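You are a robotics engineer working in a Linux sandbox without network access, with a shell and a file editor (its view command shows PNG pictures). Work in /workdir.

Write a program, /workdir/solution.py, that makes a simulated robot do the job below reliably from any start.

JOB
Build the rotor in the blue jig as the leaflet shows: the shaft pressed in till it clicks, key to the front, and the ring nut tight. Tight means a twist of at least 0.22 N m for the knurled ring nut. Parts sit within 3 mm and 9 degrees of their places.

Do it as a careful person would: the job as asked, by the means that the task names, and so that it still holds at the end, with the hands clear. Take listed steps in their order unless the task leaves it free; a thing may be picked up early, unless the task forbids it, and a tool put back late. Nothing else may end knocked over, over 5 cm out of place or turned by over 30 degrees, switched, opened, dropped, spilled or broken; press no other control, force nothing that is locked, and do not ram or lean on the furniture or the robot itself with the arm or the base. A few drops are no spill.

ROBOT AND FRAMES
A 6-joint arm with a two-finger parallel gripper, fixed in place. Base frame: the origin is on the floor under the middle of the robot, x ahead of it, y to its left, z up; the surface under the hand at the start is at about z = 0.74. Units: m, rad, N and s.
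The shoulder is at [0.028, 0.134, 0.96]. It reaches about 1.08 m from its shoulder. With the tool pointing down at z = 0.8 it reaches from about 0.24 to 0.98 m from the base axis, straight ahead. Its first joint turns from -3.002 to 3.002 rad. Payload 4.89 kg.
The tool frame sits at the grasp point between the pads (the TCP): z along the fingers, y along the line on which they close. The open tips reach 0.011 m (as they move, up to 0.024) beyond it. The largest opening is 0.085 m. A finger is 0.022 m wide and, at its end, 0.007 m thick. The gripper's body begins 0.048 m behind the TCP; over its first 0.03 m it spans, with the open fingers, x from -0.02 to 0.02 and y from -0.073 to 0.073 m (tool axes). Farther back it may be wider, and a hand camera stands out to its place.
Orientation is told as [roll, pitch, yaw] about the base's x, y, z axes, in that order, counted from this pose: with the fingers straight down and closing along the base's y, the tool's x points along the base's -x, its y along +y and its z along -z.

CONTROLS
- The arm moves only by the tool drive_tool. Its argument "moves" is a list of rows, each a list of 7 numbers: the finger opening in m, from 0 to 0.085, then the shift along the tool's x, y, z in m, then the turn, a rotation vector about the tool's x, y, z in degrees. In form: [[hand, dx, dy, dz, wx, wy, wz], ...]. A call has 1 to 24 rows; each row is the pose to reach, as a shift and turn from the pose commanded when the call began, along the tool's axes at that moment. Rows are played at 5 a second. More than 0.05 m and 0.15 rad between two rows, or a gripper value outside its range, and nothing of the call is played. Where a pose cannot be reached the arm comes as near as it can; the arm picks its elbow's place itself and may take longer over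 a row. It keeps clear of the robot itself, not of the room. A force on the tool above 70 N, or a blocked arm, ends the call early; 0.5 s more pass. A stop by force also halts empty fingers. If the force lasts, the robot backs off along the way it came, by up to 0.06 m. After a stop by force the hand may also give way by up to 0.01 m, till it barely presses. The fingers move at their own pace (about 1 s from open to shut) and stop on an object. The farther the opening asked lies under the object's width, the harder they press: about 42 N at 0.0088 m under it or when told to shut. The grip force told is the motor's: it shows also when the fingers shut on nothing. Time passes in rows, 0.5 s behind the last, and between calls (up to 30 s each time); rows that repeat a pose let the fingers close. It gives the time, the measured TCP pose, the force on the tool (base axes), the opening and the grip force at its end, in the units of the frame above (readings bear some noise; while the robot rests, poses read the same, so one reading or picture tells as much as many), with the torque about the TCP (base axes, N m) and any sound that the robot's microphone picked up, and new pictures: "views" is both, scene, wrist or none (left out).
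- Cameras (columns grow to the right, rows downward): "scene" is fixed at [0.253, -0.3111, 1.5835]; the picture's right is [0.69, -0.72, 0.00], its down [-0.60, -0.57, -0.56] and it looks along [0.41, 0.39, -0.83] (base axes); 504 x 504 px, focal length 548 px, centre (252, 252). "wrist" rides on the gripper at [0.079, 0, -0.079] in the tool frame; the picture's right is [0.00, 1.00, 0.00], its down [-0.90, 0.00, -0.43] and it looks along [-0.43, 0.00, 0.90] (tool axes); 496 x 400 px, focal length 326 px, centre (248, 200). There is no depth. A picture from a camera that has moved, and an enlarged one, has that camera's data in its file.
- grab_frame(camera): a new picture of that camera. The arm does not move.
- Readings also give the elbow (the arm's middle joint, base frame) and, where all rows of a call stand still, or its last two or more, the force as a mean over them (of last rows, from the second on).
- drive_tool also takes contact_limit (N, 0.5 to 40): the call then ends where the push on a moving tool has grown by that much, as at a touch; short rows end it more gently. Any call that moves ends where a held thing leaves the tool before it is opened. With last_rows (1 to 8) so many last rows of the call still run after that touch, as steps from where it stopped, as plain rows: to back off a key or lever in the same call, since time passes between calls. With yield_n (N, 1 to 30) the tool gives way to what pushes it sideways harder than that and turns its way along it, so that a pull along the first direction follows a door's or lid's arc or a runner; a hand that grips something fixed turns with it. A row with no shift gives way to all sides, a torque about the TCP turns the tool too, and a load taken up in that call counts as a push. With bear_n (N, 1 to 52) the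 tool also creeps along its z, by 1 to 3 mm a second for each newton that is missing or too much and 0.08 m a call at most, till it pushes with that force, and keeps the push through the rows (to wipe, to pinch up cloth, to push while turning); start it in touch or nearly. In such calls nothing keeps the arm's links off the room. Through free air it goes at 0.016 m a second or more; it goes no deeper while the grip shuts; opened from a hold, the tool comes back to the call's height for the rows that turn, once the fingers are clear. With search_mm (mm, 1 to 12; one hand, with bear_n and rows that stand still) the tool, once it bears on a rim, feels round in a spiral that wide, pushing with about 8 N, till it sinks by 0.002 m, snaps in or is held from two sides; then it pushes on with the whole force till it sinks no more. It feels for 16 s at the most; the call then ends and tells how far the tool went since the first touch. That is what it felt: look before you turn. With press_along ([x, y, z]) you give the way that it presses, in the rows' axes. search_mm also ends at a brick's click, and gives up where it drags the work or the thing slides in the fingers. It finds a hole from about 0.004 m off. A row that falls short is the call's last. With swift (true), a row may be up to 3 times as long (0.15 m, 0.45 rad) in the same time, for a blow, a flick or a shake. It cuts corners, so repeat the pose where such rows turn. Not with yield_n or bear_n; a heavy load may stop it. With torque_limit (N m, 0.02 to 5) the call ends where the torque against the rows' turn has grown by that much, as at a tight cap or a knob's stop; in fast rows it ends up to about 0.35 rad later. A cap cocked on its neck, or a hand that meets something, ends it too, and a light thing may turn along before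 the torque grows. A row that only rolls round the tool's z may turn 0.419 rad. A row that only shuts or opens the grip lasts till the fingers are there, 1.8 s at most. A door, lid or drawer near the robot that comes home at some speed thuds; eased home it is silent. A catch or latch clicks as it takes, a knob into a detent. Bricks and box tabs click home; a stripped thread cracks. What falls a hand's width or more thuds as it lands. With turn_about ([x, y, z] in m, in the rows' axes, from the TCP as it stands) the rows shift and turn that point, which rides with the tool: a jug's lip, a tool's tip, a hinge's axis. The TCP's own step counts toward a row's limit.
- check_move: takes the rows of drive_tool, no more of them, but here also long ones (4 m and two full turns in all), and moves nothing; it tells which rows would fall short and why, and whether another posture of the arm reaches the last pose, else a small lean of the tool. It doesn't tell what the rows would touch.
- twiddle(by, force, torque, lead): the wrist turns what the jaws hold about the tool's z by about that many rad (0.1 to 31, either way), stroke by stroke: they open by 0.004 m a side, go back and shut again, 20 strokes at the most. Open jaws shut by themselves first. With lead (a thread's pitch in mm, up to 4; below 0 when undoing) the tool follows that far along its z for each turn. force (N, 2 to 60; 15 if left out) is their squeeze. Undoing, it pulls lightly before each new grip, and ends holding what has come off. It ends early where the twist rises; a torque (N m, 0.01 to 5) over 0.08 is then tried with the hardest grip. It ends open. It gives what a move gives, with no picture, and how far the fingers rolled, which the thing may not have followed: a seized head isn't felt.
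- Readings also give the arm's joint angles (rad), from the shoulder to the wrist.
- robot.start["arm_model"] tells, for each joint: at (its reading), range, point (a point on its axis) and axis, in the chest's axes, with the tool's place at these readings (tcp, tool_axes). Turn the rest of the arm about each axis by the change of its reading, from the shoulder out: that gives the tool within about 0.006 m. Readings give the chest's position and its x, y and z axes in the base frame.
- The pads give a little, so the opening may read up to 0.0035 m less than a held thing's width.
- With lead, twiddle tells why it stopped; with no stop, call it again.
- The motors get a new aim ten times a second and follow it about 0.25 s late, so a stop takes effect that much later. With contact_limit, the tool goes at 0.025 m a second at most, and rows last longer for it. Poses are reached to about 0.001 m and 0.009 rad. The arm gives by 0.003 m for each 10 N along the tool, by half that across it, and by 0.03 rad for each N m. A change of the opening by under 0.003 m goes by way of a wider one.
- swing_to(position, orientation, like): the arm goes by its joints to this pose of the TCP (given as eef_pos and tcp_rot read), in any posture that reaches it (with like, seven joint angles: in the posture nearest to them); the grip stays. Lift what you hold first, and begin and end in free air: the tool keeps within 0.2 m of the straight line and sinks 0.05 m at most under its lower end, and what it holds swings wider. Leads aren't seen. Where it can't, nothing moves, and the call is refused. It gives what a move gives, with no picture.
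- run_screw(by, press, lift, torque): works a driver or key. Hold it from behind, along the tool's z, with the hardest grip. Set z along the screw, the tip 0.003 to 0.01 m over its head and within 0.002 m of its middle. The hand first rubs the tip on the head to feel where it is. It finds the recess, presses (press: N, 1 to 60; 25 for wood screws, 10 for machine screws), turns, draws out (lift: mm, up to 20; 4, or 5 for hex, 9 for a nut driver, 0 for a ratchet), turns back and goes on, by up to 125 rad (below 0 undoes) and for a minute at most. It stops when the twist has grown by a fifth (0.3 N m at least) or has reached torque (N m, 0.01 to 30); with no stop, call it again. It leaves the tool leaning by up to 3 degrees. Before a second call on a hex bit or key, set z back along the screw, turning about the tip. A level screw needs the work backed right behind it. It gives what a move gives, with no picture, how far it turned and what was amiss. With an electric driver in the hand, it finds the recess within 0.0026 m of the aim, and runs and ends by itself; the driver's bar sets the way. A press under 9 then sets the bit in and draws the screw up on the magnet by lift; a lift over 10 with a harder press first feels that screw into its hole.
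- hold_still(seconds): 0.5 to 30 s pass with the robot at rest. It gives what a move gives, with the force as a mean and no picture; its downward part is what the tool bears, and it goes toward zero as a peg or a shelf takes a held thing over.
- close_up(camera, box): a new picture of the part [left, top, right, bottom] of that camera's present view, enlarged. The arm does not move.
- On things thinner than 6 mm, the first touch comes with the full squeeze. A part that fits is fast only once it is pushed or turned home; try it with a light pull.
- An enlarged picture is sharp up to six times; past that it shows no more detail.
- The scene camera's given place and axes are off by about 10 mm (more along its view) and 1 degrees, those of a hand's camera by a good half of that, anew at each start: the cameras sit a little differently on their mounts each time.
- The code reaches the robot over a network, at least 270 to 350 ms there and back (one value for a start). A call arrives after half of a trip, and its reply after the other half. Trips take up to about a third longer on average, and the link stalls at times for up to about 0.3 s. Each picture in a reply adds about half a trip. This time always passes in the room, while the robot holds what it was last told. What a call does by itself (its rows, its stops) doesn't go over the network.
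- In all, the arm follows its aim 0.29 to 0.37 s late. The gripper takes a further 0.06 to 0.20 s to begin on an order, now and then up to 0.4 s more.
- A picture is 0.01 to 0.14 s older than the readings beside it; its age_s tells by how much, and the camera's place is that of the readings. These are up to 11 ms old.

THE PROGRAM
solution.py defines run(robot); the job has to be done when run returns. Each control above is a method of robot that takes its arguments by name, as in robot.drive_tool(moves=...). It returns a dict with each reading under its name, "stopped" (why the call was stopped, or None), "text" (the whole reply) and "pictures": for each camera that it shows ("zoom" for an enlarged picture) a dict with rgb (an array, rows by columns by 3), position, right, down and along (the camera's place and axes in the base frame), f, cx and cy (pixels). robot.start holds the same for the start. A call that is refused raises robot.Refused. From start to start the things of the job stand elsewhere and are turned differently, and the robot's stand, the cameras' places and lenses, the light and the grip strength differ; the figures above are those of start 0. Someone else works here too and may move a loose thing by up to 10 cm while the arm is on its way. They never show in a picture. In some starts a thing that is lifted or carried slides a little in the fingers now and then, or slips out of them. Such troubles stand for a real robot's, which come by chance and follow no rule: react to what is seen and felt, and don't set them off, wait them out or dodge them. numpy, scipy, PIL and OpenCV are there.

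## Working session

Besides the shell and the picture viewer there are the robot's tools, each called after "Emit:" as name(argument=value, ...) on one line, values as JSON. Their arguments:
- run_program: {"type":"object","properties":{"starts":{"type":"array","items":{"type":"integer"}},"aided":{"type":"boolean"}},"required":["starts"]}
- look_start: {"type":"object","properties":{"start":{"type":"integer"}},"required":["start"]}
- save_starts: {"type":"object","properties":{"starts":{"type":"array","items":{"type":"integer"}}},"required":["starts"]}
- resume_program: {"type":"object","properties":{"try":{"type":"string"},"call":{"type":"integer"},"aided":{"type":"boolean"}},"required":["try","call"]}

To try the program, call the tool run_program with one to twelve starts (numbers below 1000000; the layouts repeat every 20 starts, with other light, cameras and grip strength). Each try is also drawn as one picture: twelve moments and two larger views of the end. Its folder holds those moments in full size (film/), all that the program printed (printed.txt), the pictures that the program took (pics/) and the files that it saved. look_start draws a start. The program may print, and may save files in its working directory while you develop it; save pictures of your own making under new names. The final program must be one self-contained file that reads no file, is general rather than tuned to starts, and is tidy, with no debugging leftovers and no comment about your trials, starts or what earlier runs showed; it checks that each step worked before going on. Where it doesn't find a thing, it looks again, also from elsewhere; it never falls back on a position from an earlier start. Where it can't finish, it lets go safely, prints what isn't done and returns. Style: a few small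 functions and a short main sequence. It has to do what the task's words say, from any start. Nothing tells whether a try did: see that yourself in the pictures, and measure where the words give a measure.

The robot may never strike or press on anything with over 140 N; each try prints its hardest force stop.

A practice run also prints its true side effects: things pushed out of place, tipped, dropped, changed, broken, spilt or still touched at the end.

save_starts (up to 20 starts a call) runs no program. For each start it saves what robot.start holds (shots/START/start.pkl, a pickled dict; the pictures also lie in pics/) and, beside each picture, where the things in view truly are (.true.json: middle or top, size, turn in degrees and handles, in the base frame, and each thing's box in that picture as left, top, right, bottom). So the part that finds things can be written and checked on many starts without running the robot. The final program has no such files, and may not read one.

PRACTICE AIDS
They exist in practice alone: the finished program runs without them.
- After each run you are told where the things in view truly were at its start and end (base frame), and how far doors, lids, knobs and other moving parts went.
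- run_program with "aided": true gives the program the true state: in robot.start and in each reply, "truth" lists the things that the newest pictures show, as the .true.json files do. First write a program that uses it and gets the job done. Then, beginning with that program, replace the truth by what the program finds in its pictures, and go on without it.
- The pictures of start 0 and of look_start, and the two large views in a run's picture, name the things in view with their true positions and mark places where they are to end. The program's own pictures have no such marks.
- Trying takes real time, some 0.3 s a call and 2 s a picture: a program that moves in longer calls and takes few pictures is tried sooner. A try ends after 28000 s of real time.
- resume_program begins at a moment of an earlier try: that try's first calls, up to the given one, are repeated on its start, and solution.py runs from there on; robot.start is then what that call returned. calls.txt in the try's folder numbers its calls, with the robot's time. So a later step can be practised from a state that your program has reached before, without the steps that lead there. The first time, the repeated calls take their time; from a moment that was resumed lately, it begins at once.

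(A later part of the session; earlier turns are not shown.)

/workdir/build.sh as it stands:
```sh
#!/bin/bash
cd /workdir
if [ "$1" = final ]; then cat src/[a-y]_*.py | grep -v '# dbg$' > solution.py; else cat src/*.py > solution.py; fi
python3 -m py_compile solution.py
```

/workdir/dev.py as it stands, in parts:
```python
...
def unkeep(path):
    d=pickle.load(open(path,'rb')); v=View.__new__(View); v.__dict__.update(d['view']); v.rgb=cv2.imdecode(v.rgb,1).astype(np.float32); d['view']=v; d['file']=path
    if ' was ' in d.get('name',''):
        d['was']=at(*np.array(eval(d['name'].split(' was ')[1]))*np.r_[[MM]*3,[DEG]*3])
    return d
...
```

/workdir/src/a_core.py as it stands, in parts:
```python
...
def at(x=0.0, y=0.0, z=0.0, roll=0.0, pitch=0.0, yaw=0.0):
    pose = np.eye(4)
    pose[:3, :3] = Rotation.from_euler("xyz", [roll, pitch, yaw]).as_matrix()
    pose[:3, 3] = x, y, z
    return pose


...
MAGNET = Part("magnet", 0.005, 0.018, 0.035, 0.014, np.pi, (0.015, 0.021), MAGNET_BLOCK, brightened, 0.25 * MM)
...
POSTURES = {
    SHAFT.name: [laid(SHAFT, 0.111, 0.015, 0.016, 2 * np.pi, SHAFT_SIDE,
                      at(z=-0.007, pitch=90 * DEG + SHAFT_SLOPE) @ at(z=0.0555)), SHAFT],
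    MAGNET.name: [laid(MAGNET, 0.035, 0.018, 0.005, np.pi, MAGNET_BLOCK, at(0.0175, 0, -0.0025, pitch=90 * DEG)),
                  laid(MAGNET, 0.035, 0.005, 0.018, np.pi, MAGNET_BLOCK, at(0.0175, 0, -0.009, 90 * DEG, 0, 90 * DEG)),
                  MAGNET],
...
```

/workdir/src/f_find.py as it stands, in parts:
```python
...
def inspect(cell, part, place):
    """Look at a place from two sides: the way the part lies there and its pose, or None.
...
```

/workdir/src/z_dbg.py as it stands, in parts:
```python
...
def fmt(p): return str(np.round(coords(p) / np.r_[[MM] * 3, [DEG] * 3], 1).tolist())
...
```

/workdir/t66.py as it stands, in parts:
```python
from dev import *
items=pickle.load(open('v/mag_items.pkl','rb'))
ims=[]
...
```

```bash
cd /workdir && cat > t67.py <<'E'
from dev import *
import dev
items=pickle.load(open('v/mag_items.pkl','rb'))
class C: pass
dev.log_inspect=lambda *a: None
for i,(r,n,f,side,k) in enumerate(items):
    d=unkeep(f); s=unkeep(side)
    c=C(); c.arm=C(); vs=iter([d['view'],s['view']]); c.arm.travel=lambda *a:None; c.arm.look=lambda *a: next(vs)
    c.views=[unkeep(f'runs/{r}/survey02_0.pkl')['view']]; c.middle=np.array([9,9.]); 
    got={}
    dev.log_inspect=lambda views,part,foot,level,fits: got.update(m=[round(float(x[2]),2) for x in fits])
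    if s['foot'][2]>0.75: c.middle=s['foot'][:2]; c.jig=at(z=s['foot'][2]); c.stack=0
    t=time.time(); res=dev.inspect(c,MAGNET,s['foot'][:2])
    print(i,r,n,got['m'],None if res is None else ([p is res[0] for p in POSTURES['magnet']].index(True),fmt(res[1])),round(time.time()-t,1),flush=True)
E
python3 t67.py
```

```text
0 012_start11 35 [0.98, 0.31, 0.26] (0, '[871.7, -38.9, 745.0, -0.0, -0.0, 179.8]') 1.3
1 012_start11 36 [1.0, 0.42, 0.34] (0, '[507.8, -68.9, 745.0, -0.0, -0.0, 90.5]') 1.3
2 012_start11 37 [0.35, 0.48, 0.85, 0.27, 0.0, 0.0] (2, '[509.0, -68.2, 775.0, 0.0, -0.0, 90.2]') 6.7
3 012_start11 39 [0.92, 0.32, 0.42] (0, '[609.0, 10.3, 745.0, 0.0, -0.0, -118.9]') 1.2
4 012_start11 40 [0.92, 0.42, 0.31] (0, '[629.4, 66.7, 745.0, -0.0, -0.0, -166.6]') 1.2
5 012_start12 16 [0.75, 0.58, 0.7, 0.48, 0.83, 0.85] (2, '[640.7, -257.8, 778.9, 0.0, 0.6, 90.3]') 7.3
6 012_start12 18 [0.35, 0.49, 0.89, 0.3, 0.0, 0.0] (2, '[432.1, 189.3, 775.0, -0.0, -0.0, 90.0]') 7.3
7 012_start12 22 [0.34, 1.0, 0.43] (1, '[769.3, -396.9, 758.0, 0.0, 0.0, -179.4]') 1.4
8 012_start12 23 [0.99, 0.39, 0.29] (0, '[770.4, -453.9, 745.0, -0.0, 0.0, 8.7]') 1.4
9 012_start12 25 [0.91, 0.41, 0.32] (0, '[434.3, 190.2, 745.0, -0.0, -0.0, 90.0]') 1.3
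10 012_start12 26 [0.9, 0.44, 0.3] (0, '[427.1, 205.9, 745.0, 0.0, -0.0, -78.2]') 1.6
11 012_start12 27 [0.27, 0.51, 0.89, 0.35, 0.0, 0.0] (2, '[428.8, 187.7, 775.0, -0.0, -0.0, 90.0]') 7.8
12 012_start12 29 [1.0, 0.46, 0.43] (0, '[479.6, 90.4, 745.0, 0.0, 0.0, 46.9]') 1.4
13 012_start12 31 [0.8, 0.41, 0.34, 0.83, 0.39, 0.44] (0, '[433.6, 189.7, 742.7, -3.8, -8.5, 91.7]') 7.7
14 012_start12 32 [0.89, 0.39, 0.32, 0.88, 0.4, 0.45] (0, '[430.7, 189.5, 745.0, -0.0, 0.0, 89.3]') 7.4
15 012_start12 33 [0.29, 0.43, 0.89, 0.25, 0.0, 0.0] (2, '[430.7, 191.9, 775.0, -0.0, 0.0, 90.7]') 7.6
16 012_start13 46 [0.92, 0.26, 0.36] (0, '[557.6, 114.7, 745.0, -0.0, 0.0, 4.7]') 1.4
17 012_start13 47 [0.94, 0.41, 0.33] (0, '[528.7, 200.0, 745.0, -0.0, -0.0, 89.8]') 1.3
18 012_start13 48 [0.92, 0.42, 0.4] (0, '[529.0, 199.8, 745.0, -0.0, -0.0, 90.1]') 1.4
19 012_start13 50 [0.79, 0.41, 0.33, 0.83, 0.31, 0.45] (0, '[528.8, 201.6, 743.5, 18.5, -11.5, -92.0]') 7.2
20 012_start13 54 [0.46, 0.42, 0.3, 0.38, 0.66, 0.5] None 7.5
21 012_start13 64 [0.45, 0.66, 0.65, 0.62, 0.71, 0.8] (2, '[739.8, -153.0, 779.1, 2.0, -2.0, 89.7]') 7.4
22 012_start13 66 [0.49, 0.42, 0.41, 0.27, 0.5, 0.47] None 7.4
23 012_start13 70 [0.46, 0.65, 0.66, 0.61, 0.78, 0.83] (2, '[739.8, -197.8, 779.1, -1.3, -0.1, -89.8]') 7.4
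24 012_start13 71 [0.33, 0.57, 0.91] (2, '[530.5, 199.4, 775.0, 0.0, 0.0, -90.0]') 1.4
25 012_start13 73 [0.93, 0.42, 0.34] (0, '[603.8, 150.2, 745.0, -0.0, -0.0, 88.8]') 1.4
26 012_start13 77 [0.49, 0.43, 0.41, 0.43, 0.69, 0.49] None 7.2
27 012_start13 81 [0.76, 0.69, 0.67, 0.64, 0.77, 0.8] (2, '[740.3, -107.9, 778.3, -1.9, -1.9, -89.8]') 7.1
28 012_start13 85 [0.49, 0.66, 0.66, 0.59, 0.66, 0.8] (2, '[740.0, -152.9, 778.5, 2.0, -1.7, 89.5]') 7.5
29 012_start13 88 [0.39, 0.4, 0.92] (2, '[656.4, 126.6, 775.0, 0.0, -0.0, -122.2]') 1.4
30 012_start13 90 [0.93, 0.41, 0.34] (0, '[605.7, 158.4, 745.0, 0.0, 0.0, -91.4]') 1.3
31 012_start13 91 [1.0, 0.42, 0.22] (0, '[511.6, 20.2, 745.0, -0.0, 0.0, 90.3]') 1.4
32 012_start13 92 [0.31, 0.52, 0.85, 0.24, 0.0, 0.0] (2, '[508.5, 20.4, 775.0, -0.0, 0.0, 90.6]') 7.4
33 012_start14 14 [0.44, 0.84, 0.7, 0.59, 0.73, 0.9] (2, '[789.8, -246.3, 779.0, -1.1, 0.3, 89.9]') 7.3
34 012_start14 16 [0.76, 0.62, 0.69, 0.71, 0.77, 0.81] (2, '[790.1, -156.5, 778.6, 1.9, 0.5, 90.2]') 7.4
35 012_start14 17 [0.27, 0.43, 0.9] (2, '[579.0, 210.2, 775.0, 0.0, 0.0, 90.3]') 1.4
36 012_start14 20 [0.54, 0.66, 0.69, 0.46, 0.73, 0.86] (2, '[790.2, -246.3, 779.0, 1.8, -0.0, 89.9]') 7.1
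37 012_start14 21 [0.38, 0.99, 0.43] (1, '[648.7, -290.6, 758.0, 0.0, -0.0, -0.4]') 1.3
38 012_start14 22 [0.42, 1.0, 0.74] (1, '[582.3, 209.4, 758.0, -0.0, -0.0, 89.8]') 1.3
39 012_start14 23 [0.32, 0.57, 0.9] (2, '[579.7, 212.3, 775.0, 0.0, 0.0, 0.0]') 1.2
40 012_start14 26 [0.45, 0.7, 0.7, 0.58, 0.79, 0.89] (2, '[790.0, -246.3, 779.5, 1.6, -0.0, 89.7]') 7.4
41 012_start14 28 [0.41, 0.43, 0.43, 0.35, 0.82, 0.49] None 7.4
42 012_start14 30 [0.27, 0.54, 0.91] (2, '[580.8, 211.3, 775.0, 0.0, -0.0, -178.6]') 1.3
43 012_start9 16 [0.52, 0.73, 0.68, 0.62, 0.78, 0.88] (2, '[690.6, -203.1, 779.2, 0.1, 0.0, -89.8]') 8.3
44 012_start9 17 [0.25, 0.42, 0.89, 0.27, 0.48, 0.0] (2, '[480.1, 210.4, 775.0, -0.0, -0.0, -89.8]') 7.4
45 012_start9 19 [0.89, 0.5, 0.38, 0.88, 0.33, 0.44] (0, '[450.0, 226.8, 745.0, -0.0, -0.0, 110.8]') 7.8
46 012_start9 20 [0.98, 0.34, 0.33] (0, '[480.4, 209.1, 745.0, -0.0, 0.0, 90.1]') 1.4
47 012_start9 21 [0.4, 0.52, 0.88, 0.32, 0.33, 0.0] (2, '[480.2, 209.5, 775.0, 0.0, 0.0, 90.3]') 7.6
48 012_start9 25 [0.46, 0.99, 0.51] (1, '[426.4, -129.4, 758.0, 0.0, -0.0, -6.3]') 1.3
49 012_start9 26 [0.34, 1.0, 0.62] (1, '[482.0, 210.5, 758.0, 0.0, -0.0, -90.1]') 1.3
50 012_start9 27 [0.26, 0.56, 0.92] (2, '[479.5, 208.3, 775.0, 0.0, -0.0, -179.8]') 1.4
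51 021_start25 40 [0.92, 0.52, 0.44] (0, '[655.0, -209.3, 745.0, -0.0, -0.0, 115.3]') 1.5
52 021_start25 41 [1.0, 0.42, 0.38] (0, '[479.2, -109.4, 745.0, 0.0, 0.0, -90.2]') 1.5
53 021_start25 46 [0.31, 0.5, 0.88, 0.28, 0.34, 0.0] (2, '[480.9, -109.8, 775.0, -0.0, 0.0, 90.3]') 7.4
54 021_start29 41 [0.77, 0.69, 0.59, 0.75, 0.73, 0.63] None 7.3
55 021_start29 43 [0.52, 0.67, 0.61, 0.58, 0.73, 0.71] None 7.1
56 021_start29 49 [0.37, 0.48, 0.89, 0.5, 0.53, 0.0] (2, '[647.4, -83.1, 775.0, 0.0, 0.0, -115.7]') 7.5
57 021_start29 51 [0.34, 0.5, 0.84, 0.31, 0.0, 0.0] (2, '[480.1, -9.9, 775.0, 0.0, 0.0, 90.6]') 7.3
58 022_start45 49 [0.74, 0.35, 0.39, 0.84, 0.4, 0.55] (0, '[589.5, -191.7, 750.9, -26.2, -13.3, 137.1]') 7.3
59 022_start45 53 [0.42, 0.79, 0.58, 0.74, 0.72, 0.5] None 5.8
60 022_start45 59 [0.61, 0.69, 0.53, 0.62, 0.69, 0.61] None 6.6
61 022_start45 61 [0.51, 0.88, 0.51, 0.66, 0.82, 0.59] None 6.3
62 022_start45 69 [0.64, 0.67, 0.55, 0.82, 0.57, 0.7] None 6.7
63 022_start45 72 [1.0, 0.52, 0.5] (0, '[575.8, -178.7, 745.0, -0.0, 0.0, -37.8]') 1.3
64 022_start45 75 [0.88, 0.41, 0.41, 0.87, 0.51, 0.32] (0, '[572.3, -238.6, 745.0, 0.0, -0.0, -69.9]') 7.1
65 022_start45 76 [1.0, 0.42, 0.33] (0, '[479.5, -108.1, 745.0, -0.0, -0.0, 89.9]') 1.2
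66 022_start45 78 [0.38, 0.53, 0.86, 0.32, 0.44, 0.0] (2, '[478.9, -108.7, 775.0, 0.0, -0.0, 89.8]') 7.2
67 022_start45 80 [0.34, 0.52, 0.85, 0.32, 0.47, 0.0] (2, '[479.9, -109.3, 775.0, 0.0, 0.0, 90.0]') 6.8
68 022_start45 82 [0.3, 0.54, 0.86, 0.36, 0.5, 0.0] (2, '[478.9, -108.0, 775.0, 0.0, -0.0, 90.1]') 7.3
```

```bash
cd /workdir && ./build.sh && python3 -m pyflakes solution.py 2>/dev/null; sed -n 28,145p src/g_job.py; sed -n 40,90p src/c_arm.py
```

```text
    if share < 0.5 or not arm.shift(*arm.miss(now @ inv(pose) @ hand), step=0.005, contact_limit=8):
        return None
    if not arm.take(part.width):
        return None
    held = inv(arm.pose) @ now
    held[1, 3] = 0
    return held


def in_hand(arm, part, held):
    """The part's present pose in the hand, or None if it has shifted too far to be fitted."""
    view = arm.look_at(part, arm.pose @ held)
    model, span, spread = (MAGNET_IN_HAND, 0, SAGGING) if part is MAGNET else (part, 0.004, FREE)
    pad = at(z=part.grip / 2 - tip_depth(part.width))
    slides = [at(z=-drop * MM) @ pad @ at(pitch=tilt * DEG) @ inv(pad)
              for drop in range(-2, 13, 2) for tilt in range(-16, 17, 2)]
    for guesses in [view.hand @ held], [view.hand @ slide @ held for slide in slides]:
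        pose, share = locate([view], model, guesses, span, spread)
        log_fit(view, model, pose, share, f"held {part.name} {fmt(inv(view.hand) @ pose)} was {fmt(held)}")  # dbg
        if share > 0.75:
            break
    return inv(view.hand) @ pose if share > 0.6 else None


# ---------------------------------------------------------------- feeding a part onto its seat

def over(cell, part, seat):
    """The part's pose over its seat, clear of the shaft."""
    return raised(seat, cell.jig[2, 3] + (0 if part is SHAFT else SHAFT_RISE) + part.height + 0.006)


def clicked(arm, part=SHAFT):
    return part is SHAFT and bool(re.search("snap|click", arm.heard))


def feed(cell, part, seat, held, search):
    """Lower the held part as far toward its seat as the hand can go; False if it is caught on the way."""
    arm, mouth = cell.arm, over(cell, part, seat)
    if part is MAGNET:
        mouth, seat = at(z=MAGNET.height + 0.005) @ seat, at(z=MAGNET.grip + 0.006) @ seat
    arm.move(over(cell, part, seat) @ inv(held), mouth @ inv(held))
    arm.trim(mouth @ inv(held), (held @ (0, 0, -part.height, 1))[:3])
    log("at mouth", arm.miss(mouth @ inv(held), (held @ (0, 0, -part.height, 1))[:3]) * 1000)  # dbg
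    floor = max((seat @ inv(held))[2, 3], cell.jig[2, 3] + SHAFT_RISE - PALM + 0.005)
    slack = {SHAFT.name: 0.008, NUT.name: 0.016}.get(part.name, 0.003)
    arm.heard = ""
    arm.shift(z=floor - 0.002 - arm.pose[2, 3], step=0.003, contact_limit=10)
    log(f"short by {1000*(arm.pose[2,3]-floor):.1f}", arm.miss(mouth @ inv(held), (held @ (0, 0, -part.height, 1))[:3]) * 1000)  # dbg
    if search and arm.pose[2, 3] - floor > slack and not clicked(arm, part):
        arm.shift(rest=2, bear_n=12, search_mm=4)
        log(f"searched, short by {1000*(arm.pose[2,3]-floor):.1f}", arm.reply["text"])  # dbg
    return arm.pose[2, 3] - floor < slack or clicked(arm, part)


def press_home(cell):
    """Push the shaft harder by steps; True once its click was heard."""
    for _ in range(3):
        if not clicked(cell.arm):
            cell.arm.shift(z=-0.008, step=0.002, contact_limit=14)
    return clicked(cell.arm)


def wring(arm, hand, **guard):
    """One brisk stroke on the nut with the hardest grip; True if it stops by torque or ends on a firm twist."""
    arm.move(hand, rest=1)
    arm.trim(hand, (0, 0, 0))
    arm.grip(0)
    arm.read(arm.robot.drive_tool(moves=[[0, 0, 0, 0, 0, 0, 22 * k] for k in range(1, 9)], **guard))
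    resisted = "torque" in arm.stopped or arm.reply["moment"][2] > FIRM
    log("wring", guard, resisted, arm.reply["moment"][2])  # dbg
    arm.let_go()
    return resisted


def tighten(cell):
    """Run the nut down till it resists the twist asked for, then work it firm.

    A stop by torque lets the wrist spring back and ease the nut, so the last strokes run to their end.
    """
    arm = cell.arm
    hand = at(*cell.middle, cell.jig[2, 3] + cell.stack + 0.0055 + tip_depth(NUT.width), yaw=88 * DEG)
    for _ in range(ATTEMPTS):
        arm.read(arm.robot.twiddle(by=11, force=15, torque=TIGHT, lead=THREAD_PITCH))
        arm.let_go()
        if all(wring(arm, hand, torque_limit=TIGHT) for _ in range(2)):
            for _ in range(6):
                if wring(arm, hand):
                    break
            return True
        arm.move(hand, rest=1)
    raise Unfinished("the ring nut did not come tight")


def bring(cell, part, pose, seat):
    """Pick the part up, feed it onto its seat, make it fast and let go; False if that did not come about."""
    arm = cell.arm
    held = pick(cell, part, pose, seat)
    if held is None:
        return False
    seat = turned_toward(part, seat, held)
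    height = (over(cell, part, seat) @ inv(held))[2, 3]
    arm.travel(over(cell, part, seat) @ inv(held), height + 0.01)
    for attempt in range(3):
        held = in_hand(arm, part, held)
        if held is None:
            break
        make_fast = {SHAFT.name: press_home, NUT.name: tighten}.get(part.name, lambda cell: True)
        if feed(cell, part, seat, held, search=attempt > 0) and make_fast(cell):
            arm.let_go()
            return True
        arm.move(raised(arm.pose, height), step=0.005, contact_limit=20)
    set_down(arm, arm.taken_at)
    return False


# ---------------------------------------------------------------- the steps and their checks

def attempt(cell, part, pose, seat):
            n = int(max(norm((goal - start)[:3]), norm((goal - start)[3:]) / 2.7) / step) + 1
            poses += [at(*c) for c in np.linspace(start, goal, n + 1)[not poses:]]
            start = goal
        return poses

    def move(self, *goals, opening=None, step=0.045, rest=0, **guard):
        """Go straight from goal to goal; False if the move was stopped or fell short."""
        self.opening = self.opening if opening is None else float(np.clip(opening, 0, OPEN))
        start, poses = self.pose, self.path(goals, step) + [goals[-1]] * rest
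        for leg in np.array_split(poses, (len(poses) + 23) // 24):
            rows = [TOOL_AXES @ np.c_[m[:3, 3], Rotation.from_matrix(m[:3, :3]).as_rotvec(degrees=True)]
                    for m in inv(start) @ leg]
            self.read(self.robot.drive_tool(moves=[[self.opening, *row.T.ravel().tolist()] for row in rows], **guard))
            start = leg[-1]
            dropped = "left the tool" in self.stopped
            if self.taken_at is not None and (dropped or abs(self.width - self.taken_width) > 0.006):
                self.let_go()
                raise Slipped
            if dropped:
                return self.move(*goals, step=step, rest=rest, **guard)
            if self.stopped or norm((self.pose - start)[:3, 3]) > 0.02:
                return False
        return True

    def shift(self, x=0.0, y=0.0, z=0.0, yaw=0.0, **options):
        return self.move(at(x, y, z) @ self.pose @ at(yaw=yaw), **options)

    def grip(self, opening):
        self.shift(opening=opening, rest=1)

    def take(self, width):
        """Shut the fingers; if they do not stop at that width, open them again and return False."""
        self.taken_width = width
        self.grip(0)
        if abs(self.width - width) > 0.004:
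            self.let_go()
            return False
        self.taken_at = self.pose
        return True

    def let_go(self):
        self.taken_at = None
        self.grip(self.taken_width + PLAY)

    def miss(self, goal, point=(0, 0, 0)):
        """The shift and turn that bring a point of the hand's frame to where goal has it."""
        return np.r_[((goal - self.pose) @ np.r_[point, 1])[:3], wrap(coords(goal)[5] - coords(self.pose)[5])]

    def trim(self, goal, point):
        """Make up for the arm's small errors at that point."""
        for _ in range(4):
```

```bash
cd /workdir && ls && wc -l src/*.py solution.py && cat build.sh sumlog.sh
```

```text
__pycache__
base.py
build.sh
dev.py
harness
ins.py
lg.sh
log.txt
mont.py
pics
runs
shots
solution.py
src
src_v1
src_v2
src_v3
src_v3b
src_v4a
src_v4b
start0
sumlog.sh
t1.py
t2.py
t20.py
t21.py
t22.py
t23.py
t24.py
t25.py
t26.py
t27.py
t28.py
t29.py
t3.py
t30.py
t31.py
t32.py
t4.py
t40.py
t41.py
t42.py
t43.py
t44.py
t45.py
t46.py
t47.py
t48.py
t49.py
t5.py
t50.py
t51.py
t52.py
t53.py
t54.py
t55.py
t56.py
t57.py
t58.py
t59.py
t60.py
t61.py
t62.py
t63.py
t64.py
t65.py
t66.py
t67.py
v
vis.py
   352 src/a_core.py
    85 src/b_survey.py
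   127 src/c_arm.py
   101 src/d_cell.py
    76 src/e_hold.py
   161 src/f_find.py
   257 src/g_job.py
    43 src/z_dbg.py
  1202 solution.py
  2404 total
#!/bin/bash
cd /workdir
if [ "$1" = final ]; then cat src/[a-y]_*.py | grep -v '# dbg$' > solution.py; else cat src/*.py > solution.py; fi
python3 -m py_compile solution.py
#!/bin/bash
# short digest of runs' logs
for d in "$@"; do echo "== $d"; grep -E "^(short|searched|wring|SLIPPED|relocate|turn up|likely|things)|fit.* (inspect|slot|seated)|heard" $d/log.txt | sed -E "s/np.float64//g" | awk '
/^short/{printf "s%s ", $3; next}
/^searched/{printf "SEARCH%s ", $4; next}
/slot ridge/{printf "[ridge %s sh %s] ", $4, $NF; next}
/^wring/{printf "w%s/%s ", substr($(NF-1),1,1), $NF; next}
/heard/{n=split($0,a,"heard"); gsub(/[:}\047]/,"",a[2]); printf "<%s> ", a[2]; next}
/^things/{printf "SURVEY "; next}
/^likely/{printf "LIKELY "; next}
/^relocate/{printf "RELOC "; next}
/^turn up/{printf "TURNUP "; next}
/^SLIPPED/{printf "%s ", $0; next}
/ seated /{printf "(seat %s) ", $NF; next}
/ inspect /{match($0,/posture [0-9]/); printf "\n  %s %s %s p%s %s ", $1, $3, ($0~/level=True/?"L":"T"), substr($0,RSTART+8,1), $NF; next}
'; echo; done
```

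```bash
cd /workdir && cat src/a_core.py src/b_survey.py
```

```text
"""Build the rotor in the blue jig: shaft, end ring, two packs, four magnets, end ring, nut, bearing.

Every part is found with the hand camera by fitting its edges, measured again in the fingers,
lowered under a force limit, and checked in a picture before the next one is fetched.
Poses are 4 x 4 matrices in the base frame. A part's own frame sits in the middle of its top face,
x toward its key; the hand's frame sits at the TCP, z up along the fingers, x away from the camera.
"""
import re
from collections import namedtuple
from contextlib import suppress
from copy import copy

import cv2
import numpy as np
from numpy.linalg import inv, norm
from scipy.ndimage import gaussian_filter1d, label
from scipy.spatial import cKDTree
from scipy.spatial.transform import Rotation

MM = 0.001
DEG = np.pi / 180
ROUND = 1e-9
TABLE = 0.74
OPEN, PLAY = 0.085, 0.012
TIGHT, FIRM = 0.23, 0.35
THREAD_PITCH = 1.75
ATTEMPTS = 10
TOOL_AXES = np.diag([-1.0, 1.0, -1.0])


class Unfinished(Exception):
    """A step that could not be done."""


class Slipped(Exception):
    """The held part has left the fingers, which are open again."""


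# ---------------------------------------------------------------- geometry

def at(x=0.0, y=0.0, z=0.0, roll=0.0, pitch=0.0, yaw=0.0):
    pose = np.eye(4)
    pose[:3, :3] = Rotation.from_euler("xyz", [roll, pitch, yaw]).as_matrix()
    pose[:3, 3] = x, y, z
    return pose


def coords(pose):
    return np.r_[pose[:3, 3], Rotation.from_matrix(pose[:3, :3]).as_euler("xyz")]


def wrap(angle, period=2 * np.pi):
    return (angle + period / 2) % period - period / 2


def lean(pose):
    return np.arccos(np.clip(pose[2, 2], -1, 1))


def put(pose, edges):
    """Edges are rows of a point and its tangent; this moves them by a pose."""
    return np.hstack([edges[:, :3] @ pose[:3, :3].T + pose[:3, 3], edges[:, 3:] @ pose[:3, :3].T])


def line(a, b, n):
    a, b = np.array(a) * MM, np.array(b) * MM
    points = a + (b - a) * np.linspace(0.1, 0.9, n)[:, None]
    return np.hstack([points, np.tile((b - a) / norm(b - a), (n, 1))])


def chain(corners, n):
    return np.vstack([line(a, b, n) for a, b in zip(corners, corners[1:])])


def rectangle(x0, x1, half, z, n):
    return chain([(x0, -half, z), (x1, -half, z), (x1, half, z), (x0, half, z), (x0, -half, z)], n)


def circle(radius, z, n, start=0, end=360):
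    t = (start + (np.arange(n) + 0.5) / n * (end - start)) * DEG
    return np.c_[radius * MM * np.cos(t), radius * MM * np.sin(t), z * MM + 0 * t, -np.sin(t), np.cos(t), 0 * t]


def fixed(*edges):
    """A model is a function from the eye, a point in its own frame, to the edges that show from there."""
    return lambda eye: np.vstack(edges)


def hull(corners):
    """The model of a convex body: its outline."""
    def outline(eye):
        sight = eye / MM - corners.mean(0)
        seen = Rotation.align_vectors([[0, 0, 1]], [sight])[0].apply(corners - eye / MM)
        seen = np.float32(seen[:, :2] / seen[:, 2:] * norm(sight))
        ring = cv2.convexHull(seen, returnPoints=False).ravel()
        return np.vstack([line(corners[a], corners[b], int(norm(seen[a] - seen[b])))
                          for a, b in zip(ring, np.roll(ring, 1))])
    return outline


def lathed(*edges):
    """The model of a round body: edges whose x is turned toward the eye."""
    return lambda eye: put(at(yaw=np.arctan2(eye[1], eye[0])), np.vstack(edges))


# ---------------------------------------------------------------- the parts (edge models in mm)

KEYED_DISC = np.vstack([circle(28.25, 0, 40), circle(7.15, 0, 22, 30, 330),
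                        chain([(6.5, -2.95, 0), (9.72, -2.95, 0), (9.72, 2.95, 0), (6.5, 2.95, 0)], 5)])
SLOT_EDGES = rectangle(-2.84, 2.84, 9.32, 0, 4)
SLOTS = [at(yaw=a * DEG) @ at(0.02096) for a in (-135, 135, -45, 45)]
JIG_EDGES = np.vstack(
    [put(at(z=-0.0276), rectangle(26, 42, 30, 0, 10)), circle(22, 0, 36), circle(7.2, 0, 16, 52, 308),
     line((4.7, -5.4, 0), (4.7, 5.4, 0), 6)]
    + [put(at(x, y), circle(2.2, -25, 8)) for x in (-0.032, 0.032) for y in (-0.052, 0.052)])
JIG_HEIGHT, STAND_HEIGHT, TRAY_FLOOR = 0.038, 0.0265, 0.004
COLLAR, SHAFT_RISE = 0.006, 0.0911
MAGNET_BLOCK = hull(np.array([(i * (2.5 - inset), j * (9 - inset), z) for i in (-1, 1) for j in (-1, 1)
                              for inset, z in ((1, 0), (0, -2), (0, -33), (1, -35))]))


def flanks(radius, top, bottom, n):
    return np.vstack([line((0, y, top), (0, y, bottom), n) for y in (-radius, radius)])


SHAFT_ROUNDS = np.vstack([flanks(7, -40, -72, 8), flanks(5, -5, -22, 3), circle(3.6, 0, 16),
                          circle(12, -85.1, 22, -110, 110), circle(12, -91.1, 16, -80, 80)])
SHAFT_SIDE = lathed(flanks(7, -36, -85, 20), flanks(5, -3, -22, 8), flanks(7, -93, -110, 7), circle(3.6, 0, 5, -60, 60),
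                    *[circle(r, z, 8, -70, 70) for r, z in ((12, -85.1), (12, -91.1), (6.5, -111))])


def shaft_edges(eye):
    """The model of the upright shaft; its key shows from the front only."""
    side = np.arctan2(eye[1], eye[0])
    key = [line((9.25, -2.65, -85.1), (9.25, 2.65, -85.1), 5)]
    for s in (-1, 1):
        x = 6.5 if s * side > 17 * DEG else 9.25
        key.append(line((x, s * 2.65, -87), (x, s * 2.65, -40), 16))
    return np.vstack([put(at(yaw=side), SHAFT_ROUNDS)] + key * bool(abs(side) < 90 * DEG))


def plain(rgb):
    return rgb


def brightened(rgb):
    return 16 * np.sqrt(rgb)


def dimmed(rgb):
    return np.minimum(rgb, np.median(rgb, axis=(0, 1)))


def redness(rgb):
    return np.maximum(rgb[..., [0] * 3] - rgb[..., [1] * 3] + 100, 0)


# grip: how far the finger tips go below its top; period: the turn after which it fits again;
# frame: depth of the middle and radius of a close picture; slop: how far its real edges stray from the model
Part = namedtuple("Part", "name length width height grip period frame edges tone slop", defaults=(plain, 0.2 * MM))
JIG = Part("jig", 0.09, 0.13, JIG_HEIGHT, 0, 2 * np.pi, (0.015, 0.07), fixed(JIG_EDGES), slop=0)
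SHAFT = Part("shaft", 0.010, 0.010, 0.111, 0.022, 2 * np.pi, (0.04, 0.042), shaft_edges)
RING = Part("end ring", 0.058, 0.058, 0.008, 0.0068, 2 * np.pi, (0, 0.034), fixed(KEYED_DISC))
PACK = Part("lamination pack", 0.058, 0.058, 0.018, 0.013, 2 * np.pi, (0, 0.034),
            fixed(KEYED_DISC, *[put(slot, SLOT_EDGES) for slot in SLOTS]))
MAGNET = Part("magnet", 0.005, 0.018, 0.035, 0.014, np.pi, (0.015, 0.021), MAGNET_BLOCK, brightened, 0.25 * MM)
NUT = Part("ring nut", 0.034, 0.034, 0.013, 0.0115, ROUND, (0.005, 0.023),
           lathed(circle(6.6, 0, 24), circle(9.1, 0, 12, -80, 80), circle(16.6, -2, 47), circle(16.6, -13, 17, -60, 60)),
           brightened, 0.4 * MM)
BEARING = Part("ball bearing", 0.026, 0.026, 0.008, 0.0068, ROUND, (0, 0.018),
               fixed(circle(11.1, 0, 40), circle(7.2, 0, 30)), redness)


def laid(part, length, width, height, period, edges, own):
    """The part as it lies after a fall, x toward the end that belongs on top; own is the frame of the edges."""
    return Part(part.name, length, width, height, min(height - MM, height / 2 + 0.006), period, part.frame,
                lambda eye: put(own, edges((inv(own) @ np.r_[eye, 1])[:3])))


def on_rim(part, thickness):
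    faces = np.vstack([circle(part.width / 2 / MM - 0.4, z / MM, 20) for z in (0, -thickness)])[:, :3] / MM
    return laid(part, thickness, part.width, part.width, np.pi, hull(faces),
                at(thickness / 2, 0, -part.width / 2, pitch=90 * DEG))


SHAFT_SLOPE = 5 * DEG
FLIPPED_NUT = NUT._replace(edges=lathed(circle(6.1, 0, 24), circle(16.6, 0, 47), circle(16.6, -11, 17, -60, 60)))
POSTURES = {
    SHAFT.name: [laid(SHAFT, 0.111, 0.015, 0.016, 2 * np.pi, SHAFT_SIDE,
                      at(z=-0.007, pitch=90 * DEG + SHAFT_SLOPE) @ at(z=0.0555)), SHAFT],
    MAGNET.name: [laid(MAGNET, 0.035, 0.018, 0.005, np.pi, MAGNET_BLOCK, at(0.0175, 0, -0.0025, pitch=90 * DEG)),
                  laid(MAGNET, 0.035, 0.005, 0.018, np.pi, MAGNET_BLOCK, at(0.0175, 0, -0.009, 90 * DEG, 0, 90 * DEG)),
                  MAGNET],
    NUT.name: [NUT, FLIPPED_NUT, on_rim(NUT, 0.011)],
    **{part.name: [part, on_rim(part, part.height)] for part in (RING, PACK, BEARING)}}


def only(part, shows):
    """The part with just the edges for which shows(points, eye) holds."""
    return part._replace(edges=lambda eye: (edges := part.edges(eye))[shows(edges[:, :3], eye)])


def beside_shaft(points, eye):
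    toward = eye[:2] / norm(eye[:2])
    return (points[:, :2] @ toward > 0) | (abs(points[:, :2] @ (toward[::-1] * (1, -1))) > 0.007)


MAGNET_IN_TRAY = only(MAGNET, lambda points, eye: points[:, 2] > -0.013)
MAGNET_IN_HAND = only(MAGNET, lambda points, eye: (points[:, 2] < -0.023)
                      | (points[:, 2] > -0.003) & (abs(points[:, 1]) < 0.0075))
SLOT_RIM = MAGNET._replace(edges=fixed(rectangle(-2.84, 2.84, 9.32, 0, 8)), tone=plain, frame=(0, 0.015))


# ---------------------------------------------------------------- pictures and edge fitting

class View:
    """A picture with its camera; mount corrects the camera's given place and axes."""

    def __init__(self, picture, mount=np.zeros(6)):
        self.rgb = np.asarray(picture["rgb"], np.float32)
        self.f = picture["f"]
        self.centre = np.array([picture["cx"], picture["cy"]]) - 0.5
        u, _, vt = np.linalg.svd(np.array([picture["right"], picture["down"], picture["along"]]).T)
        self.given = at(*picture["position"])
        self.given[:3, :3] = u @ vt
        self.mounted(mount)

    def mounted(self, mount):
        pose = self.given @ at(*mount)
        self.eye, self.axes = pose[:3, 3], pose[:3, :3]
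        return self

    def toned(self, tone):
        view = copy(self)
        view.rgb = tone(self.rgb)
        return view

    def eye_in(self, pose):
        return (self.eye - pose[:3, 3]) @ pose[:3, :3]

    def pixels(self, length, pose):
        """How many pixels, one at least, that length spans at the pose."""
        return max(1, round(length * self.f / norm(self.eye - pose[:3, 3])))

    def project(self, points):
        q = (np.asarray(points) - self.eye) @ self.axes
        return q[..., :2] / np.maximum(q[..., 2:], 1e-3) * self.f + self.centre

    def on_level(self, points, z):
        """Where the rays through these points meet the height z."""
        ray = points - self.eye
        return (self.eye + ray * (z - self.eye[2]) / ray[..., 2:])[..., :2]

    def sample(self, pixels, border=cv2.BORDER_REPLICATE):
        pixels = pixels.astype(np.float32)
        return cv2.remap(self.rgb, pixels[..., 0], pixels[..., 1], cv2.INTER_LINEAR, borderMode=border)

    def plan(self, middle, cells, cell, border=cv2.BORDER_REPLICATE):
        """The picture as seen from straight above: columns along x, rows along y."""
        x, y = np.meshgrid(*[np.arange(-cells, cells + 1) * cell] * 2)
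        return self.sample(self.project(np.dstack([x, y, 0 * x]) + middle), border)


def edge_scores(view, part, guesses, n, cell):
    """For each guess, how well the part's edges lie on the picture's when it is shifted by up to n cells."""
    middle = guesses[0][:3, 3]
    outlines = []
    for guess in guesses:
        edges = put(guess, part.edges(view.eye_in(guess)))
        points = view.on_level(edges[:, :3], middle[2])
        along = view.on_level(edges[:, :3] + 1e-4 * edges[:, 3:], middle[2]) - points
        bins = np.round(np.arctan2(along[:, 1], along[:, 0]) / (np.pi / 8)).astype(int) % 8
        outlines.append((np.round((points - middle[:2]) / cell).astype(int), bins))
    cells = n + max(abs(points).max() for points, _ in outlines) + 1
    plan = cv2.GaussianBlur(np.log(view.toned(part.tone).plan(middle, cells, cell) + 20), (0, 0), 1.0)
    gx, gy = cv2.Sobel(plan, -1, 1, 0) / 8, cv2.Sobel(plan, -1, 0, 1) / 8
    across = np.array([norm(np.cos(a) * gy - np.sin(a) * gx, axis=2) for a in np.arange(8) * np.pi / 8])
    strength = across ** 3 / (across.max(0) ** 2 + 1e-9) / (across.max(0) + 0.04)
    for points, bins in outlines:
        yield sum(strength[k, j - n:j + n + 1, i - n:i + n + 1] for (i, j), k in zip(points + cells, bins)) / len(bins)


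def match(views, part, guesses, span, cell=0.4 * MM):
    """The guess, shifted level by up to span, that agrees best with the pictures; and its score."""
    n = int(span / cell)
    scores = map(sum, zip(*[edge_scores(view, part, guesses, n, cell) for view in views]))
    score, guess = max(zip(scores, guesses), key=lambda pair: pair[0].max())
    j, i = np.unravel_index(score.argmax(), score.shape)
    return at((i - n) * cell, (j - n) * cell) @ guess, score[j, i]


def trace(view, edges, reach):
    """For each model point, the strongest picture edge within reach pixels: place, normal, found."""
    pixels = view.project(edges[:, :3])
    along = view.project(edges[:, :3] + 1e-4 * edges[:, 3:]) - pixels
    along /= norm(along, axis=1)[:, None] + 1e-12
    normal = along[:, ::-1] * [1, -1]
    steps = np.arange(-reach - 2, reach + 2.1, 0.5)
    ray = pixels[:, None] + steps[:, None] * normal[:, None]
    profile = np.mean([view.sample(ray + k * along[:, None]) for k in (-1.5, 0, 1.5)], axis=0)
    slope = 2 * norm(gaussian_filter1d(profile, 1.5, axis=1, order=1), axis=2)
    peaks = np.where(slope[:, 4:-4] >= np.maximum(slope[:, 3:-5], slope[:, 5:-3]), slope[:, 4:-4], 0)
    peak = peaks.argmax(1) + 4
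    a, b, c = (slope[np.arange(len(edges)), peak + k] for k in (-1, 0, 1))
    inside = ((ray > 0) & (ray < np.array(view.rgb.shape[1::-1]) - 1)).all((1, 2))
    offset = steps[peak] + 0.25 * (a - c) / np.minimum(a - 2 * b + c, -1e-6)
    return pixels + normal * offset[:, None], normal, inside & (peaks.max(1) > 2.5)


def misfit(scene, x, traces):
    return np.concatenate([((view.project(edges[:, :3]) - place) * normal).sum(1)[found]
                           for (view, edges), (place, normal, found) in zip(scene(x), traces)])


def solve(scene, x, spread, traces, tolerance):
    """One robust Gauss-Newton step for the parameters x of scene(x), a list of (view, edges)."""
    r = misfit(scene, x, traces)
    jacobian = np.array([(misfit(scene, x + 1e-3 * d, traces) - r) * 1e3 for d in np.diag(spread)]).T
    step = np.zeros(len(x))
    for k in range(8):
        weight = 1 / (1 + ((r + jacobian @ step) / (tolerance / (1.5 + k) + 0.2)) ** 2)
        step = -np.linalg.solve(jacobian.T * weight @ jacobian + np.eye(len(x)),
                                jacobian.T @ (weight * r) + x / spread)
    return x + step * spread


FIXED = 1e-6
LYING = np.array([5 * MM, 5 * MM, FIXED, FIXED, FIXED, 5 * DEG])
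LEVEL = np.array([5 * MM, 5 * MM, 5 * MM, FIXED, FIXED, 5 * DEG])
FREE = np.array([5 * MM, 5 * MM, 5 * MM, 5 * DEG, 5 * DEG, 5 * DEG])
SAGGING = np.array([FIXED, 5 * MM, 5 * MM, FIXED, 5 * DEG, FIXED])


def locate(views, part, guesses, span, spread):
    """The pose of a part in the pictures, and the share of its edges that they bear out.

    spread says how far it may shift and turn from the best guess, in level axes with y to the picture's right.
    """
    rough, _ = match(views, part, guesses, span)
    models = [(view.toned(part.tone), part.edges(view.eye_in(rough))) for view in views]
    axes = at(*rough[:3, 3], yaw=np.arctan2(-views[0].axes[0, 0], views[0].axes[1, 0]))
    slop = max(1, part.slop * views[0].f / norm(views[0].eye - rough[:3, 3]))

    def scene(x):
        return [(view, put(axes @ at(*x) @ inv(axes) @ rough, edges)) for view, edges in models]

    x = np.zeros(6)
    for reach in np.round(np.array([6, 4, 3, 2]) * slop):
        traces = [trace(view, edges, reach) for view, edges in scene(x)]
        x = solve(scene, x, spread, traces, reach)
    share = np.sum(abs(misfit(scene, x, traces)) < slop) / sum(len(edges) for _, edges in models)
    return axes @ at(*x) @ inv(axes) @ rough, share


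# ---------------------------------------------------------------- what lies on the table

Thing = namedtuple("Thing", "kind place points")
HEIGHTS = {"jig": 0.012, "tray": 0.04, "stand": 0.026, RING.name: 0.008, PACK.name: 0.018,
           NUT.name: 0.013, BEARING.name: 0.008, "other": 0.025}


def classify(short, long, fill, tint, light):
    """A blob's kind from its size, and its pixels' tint and brightness against the table's."""
    warm, blue = tint.T
    if np.mean((blue > 0.35) & (warm < 0.25)) > 0.3 and 0.06 < short < 0.13 and 0.1 < long < 0.18:
        return "jig"
    if 0.14 < long < 0.26 and short < 0.08:
        return "tray"
    if np.mean(blue < -0.08) > 0.4 and 0.045 < short and long < 0.085:
        return RING.name
    if np.mean(warm > 0.8) > 0.12 and 0.016 < short and long < 0.045:
        return BEARING.name
    if 0.025 < short and long < 0.05:
        return NUT.name
    if 0.05 < short and long < 0.08 and fill < 0.84 and long < 1.3 * short:
        return PACK.name
    if 0.035 < short < 0.09 and long < 0.13:
        return "stand"
    return "other"


def things_in(view, cell=1.5 * MM):
    """The blobs that stand out from the green table, each with points (x, y, top) to keep clear of."""
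    middle = np.r_[view.on_level(view.eye + view.axes[:, 2], TABLE + 0.008), TABLE + 0.008]
    cells = int(0.55 / cell)
    plan = view.plan(middle, cells, cell, cv2.BORDER_CONSTANT)
    seen = cv2.erode(np.uint8(plan.sum(2) > 0), np.ones((5, 5))) > 0
    red, green, blue = np.log(plan + 8).transpose(2, 0, 1)
    tint = np.dstack([red - green, blue - green])
    table = seen & (tint[..., 0] < -0.12) & (tint[..., 1] < 0.08)
    if table.sum() < 1000:
        return []
    tint -= np.median(tint[table], axis=0)
    light = green - np.median(green[table])
    solid = np.uint8(~seen | (tint[..., 0] > 0.2) | (tint[..., 1] > 0.3) | (light < -1.1))
    solid = cv2.morphologyEx(solid, cv2.MORPH_OPEN, np.ones((2, 2)))
    count, labels, boxes, _ = cv2.connectedComponentsWithStats(solid)
    things = []
    for k in np.flatnonzero(boxes[1:, 4] * cell ** 2 > 50e-6) + 1:
        blob = labels == k
        outline = max(cv2.findContours(np.uint8(blob), cv2.RETR_EXTERNAL, cv2.CHAIN_APPROX_NONE)[0], key=len)
        place, size, _ = cv2.minAreaRect(outline)
        if (blob & ~seen).any():
            kind, bright = "wall", np.uint8(blob & seen & (light > 0.1))
            blob = cv2.morphologyEx(bright, cv2.MORPH_OPEN, np.ones((5, 5))) > 0
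            heights = 0.02 + 3 * cell * cv2.distanceTransform(np.uint8(labels == k), cv2.DIST_L2, 3)
        else:
            fill = cv2.contourArea(outline) / max(size[0] * size[1], 1)
            kind = classify(*np.sort(size) * cell + cell, fill, tint[blob], light[blob])
            heights = np.full(blob.shape, HEIGHTS[kind])
            log_blob(kind, (np.array(place) - cells) * cell + middle[:2], np.sort(size) * cell + cell, fill, tint[blob], light[blob])  # dbg
        j, i = np.nonzero(blob[::3, ::3])
        points = np.c_[(np.c_[i, j] * 3 - cells) * cell + middle[:2], TABLE + heights[3 * j, 3 * i]]
        things.append(Thing(kind, (np.array(place) - cells) * cell + middle[:2], points))
    return things


def merge(views):
    """The things of several views; of each, the sighting from most nearly above."""
    sightings = [(norm(thing.place - view.eye[:2]), thing) for view in views for thing in things_in(view)]
    things, walls = [], [np.zeros((0, 3))]
    for _, thing in sorted(sightings, key=lambda s: s[0]):
        if thing.kind == "wall":
            walls.append(thing.points)
        elif all(norm(t.place - thing.place) > 0.025 for t in things):
            things.append(thing)
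    walls = np.vstack(walls)
    return things, walls[gaps(walls, points_of(things)) > 0.01]


def points_of(things):
    return np.vstack([np.zeros((0, 3))] + [thing.points for thing in things])


def gaps(points, others):
    """The level distance from each point to the nearest of the others."""
    return cKDTree(others[:, :2]).query(np.asarray(points)[..., :2])[0]
```

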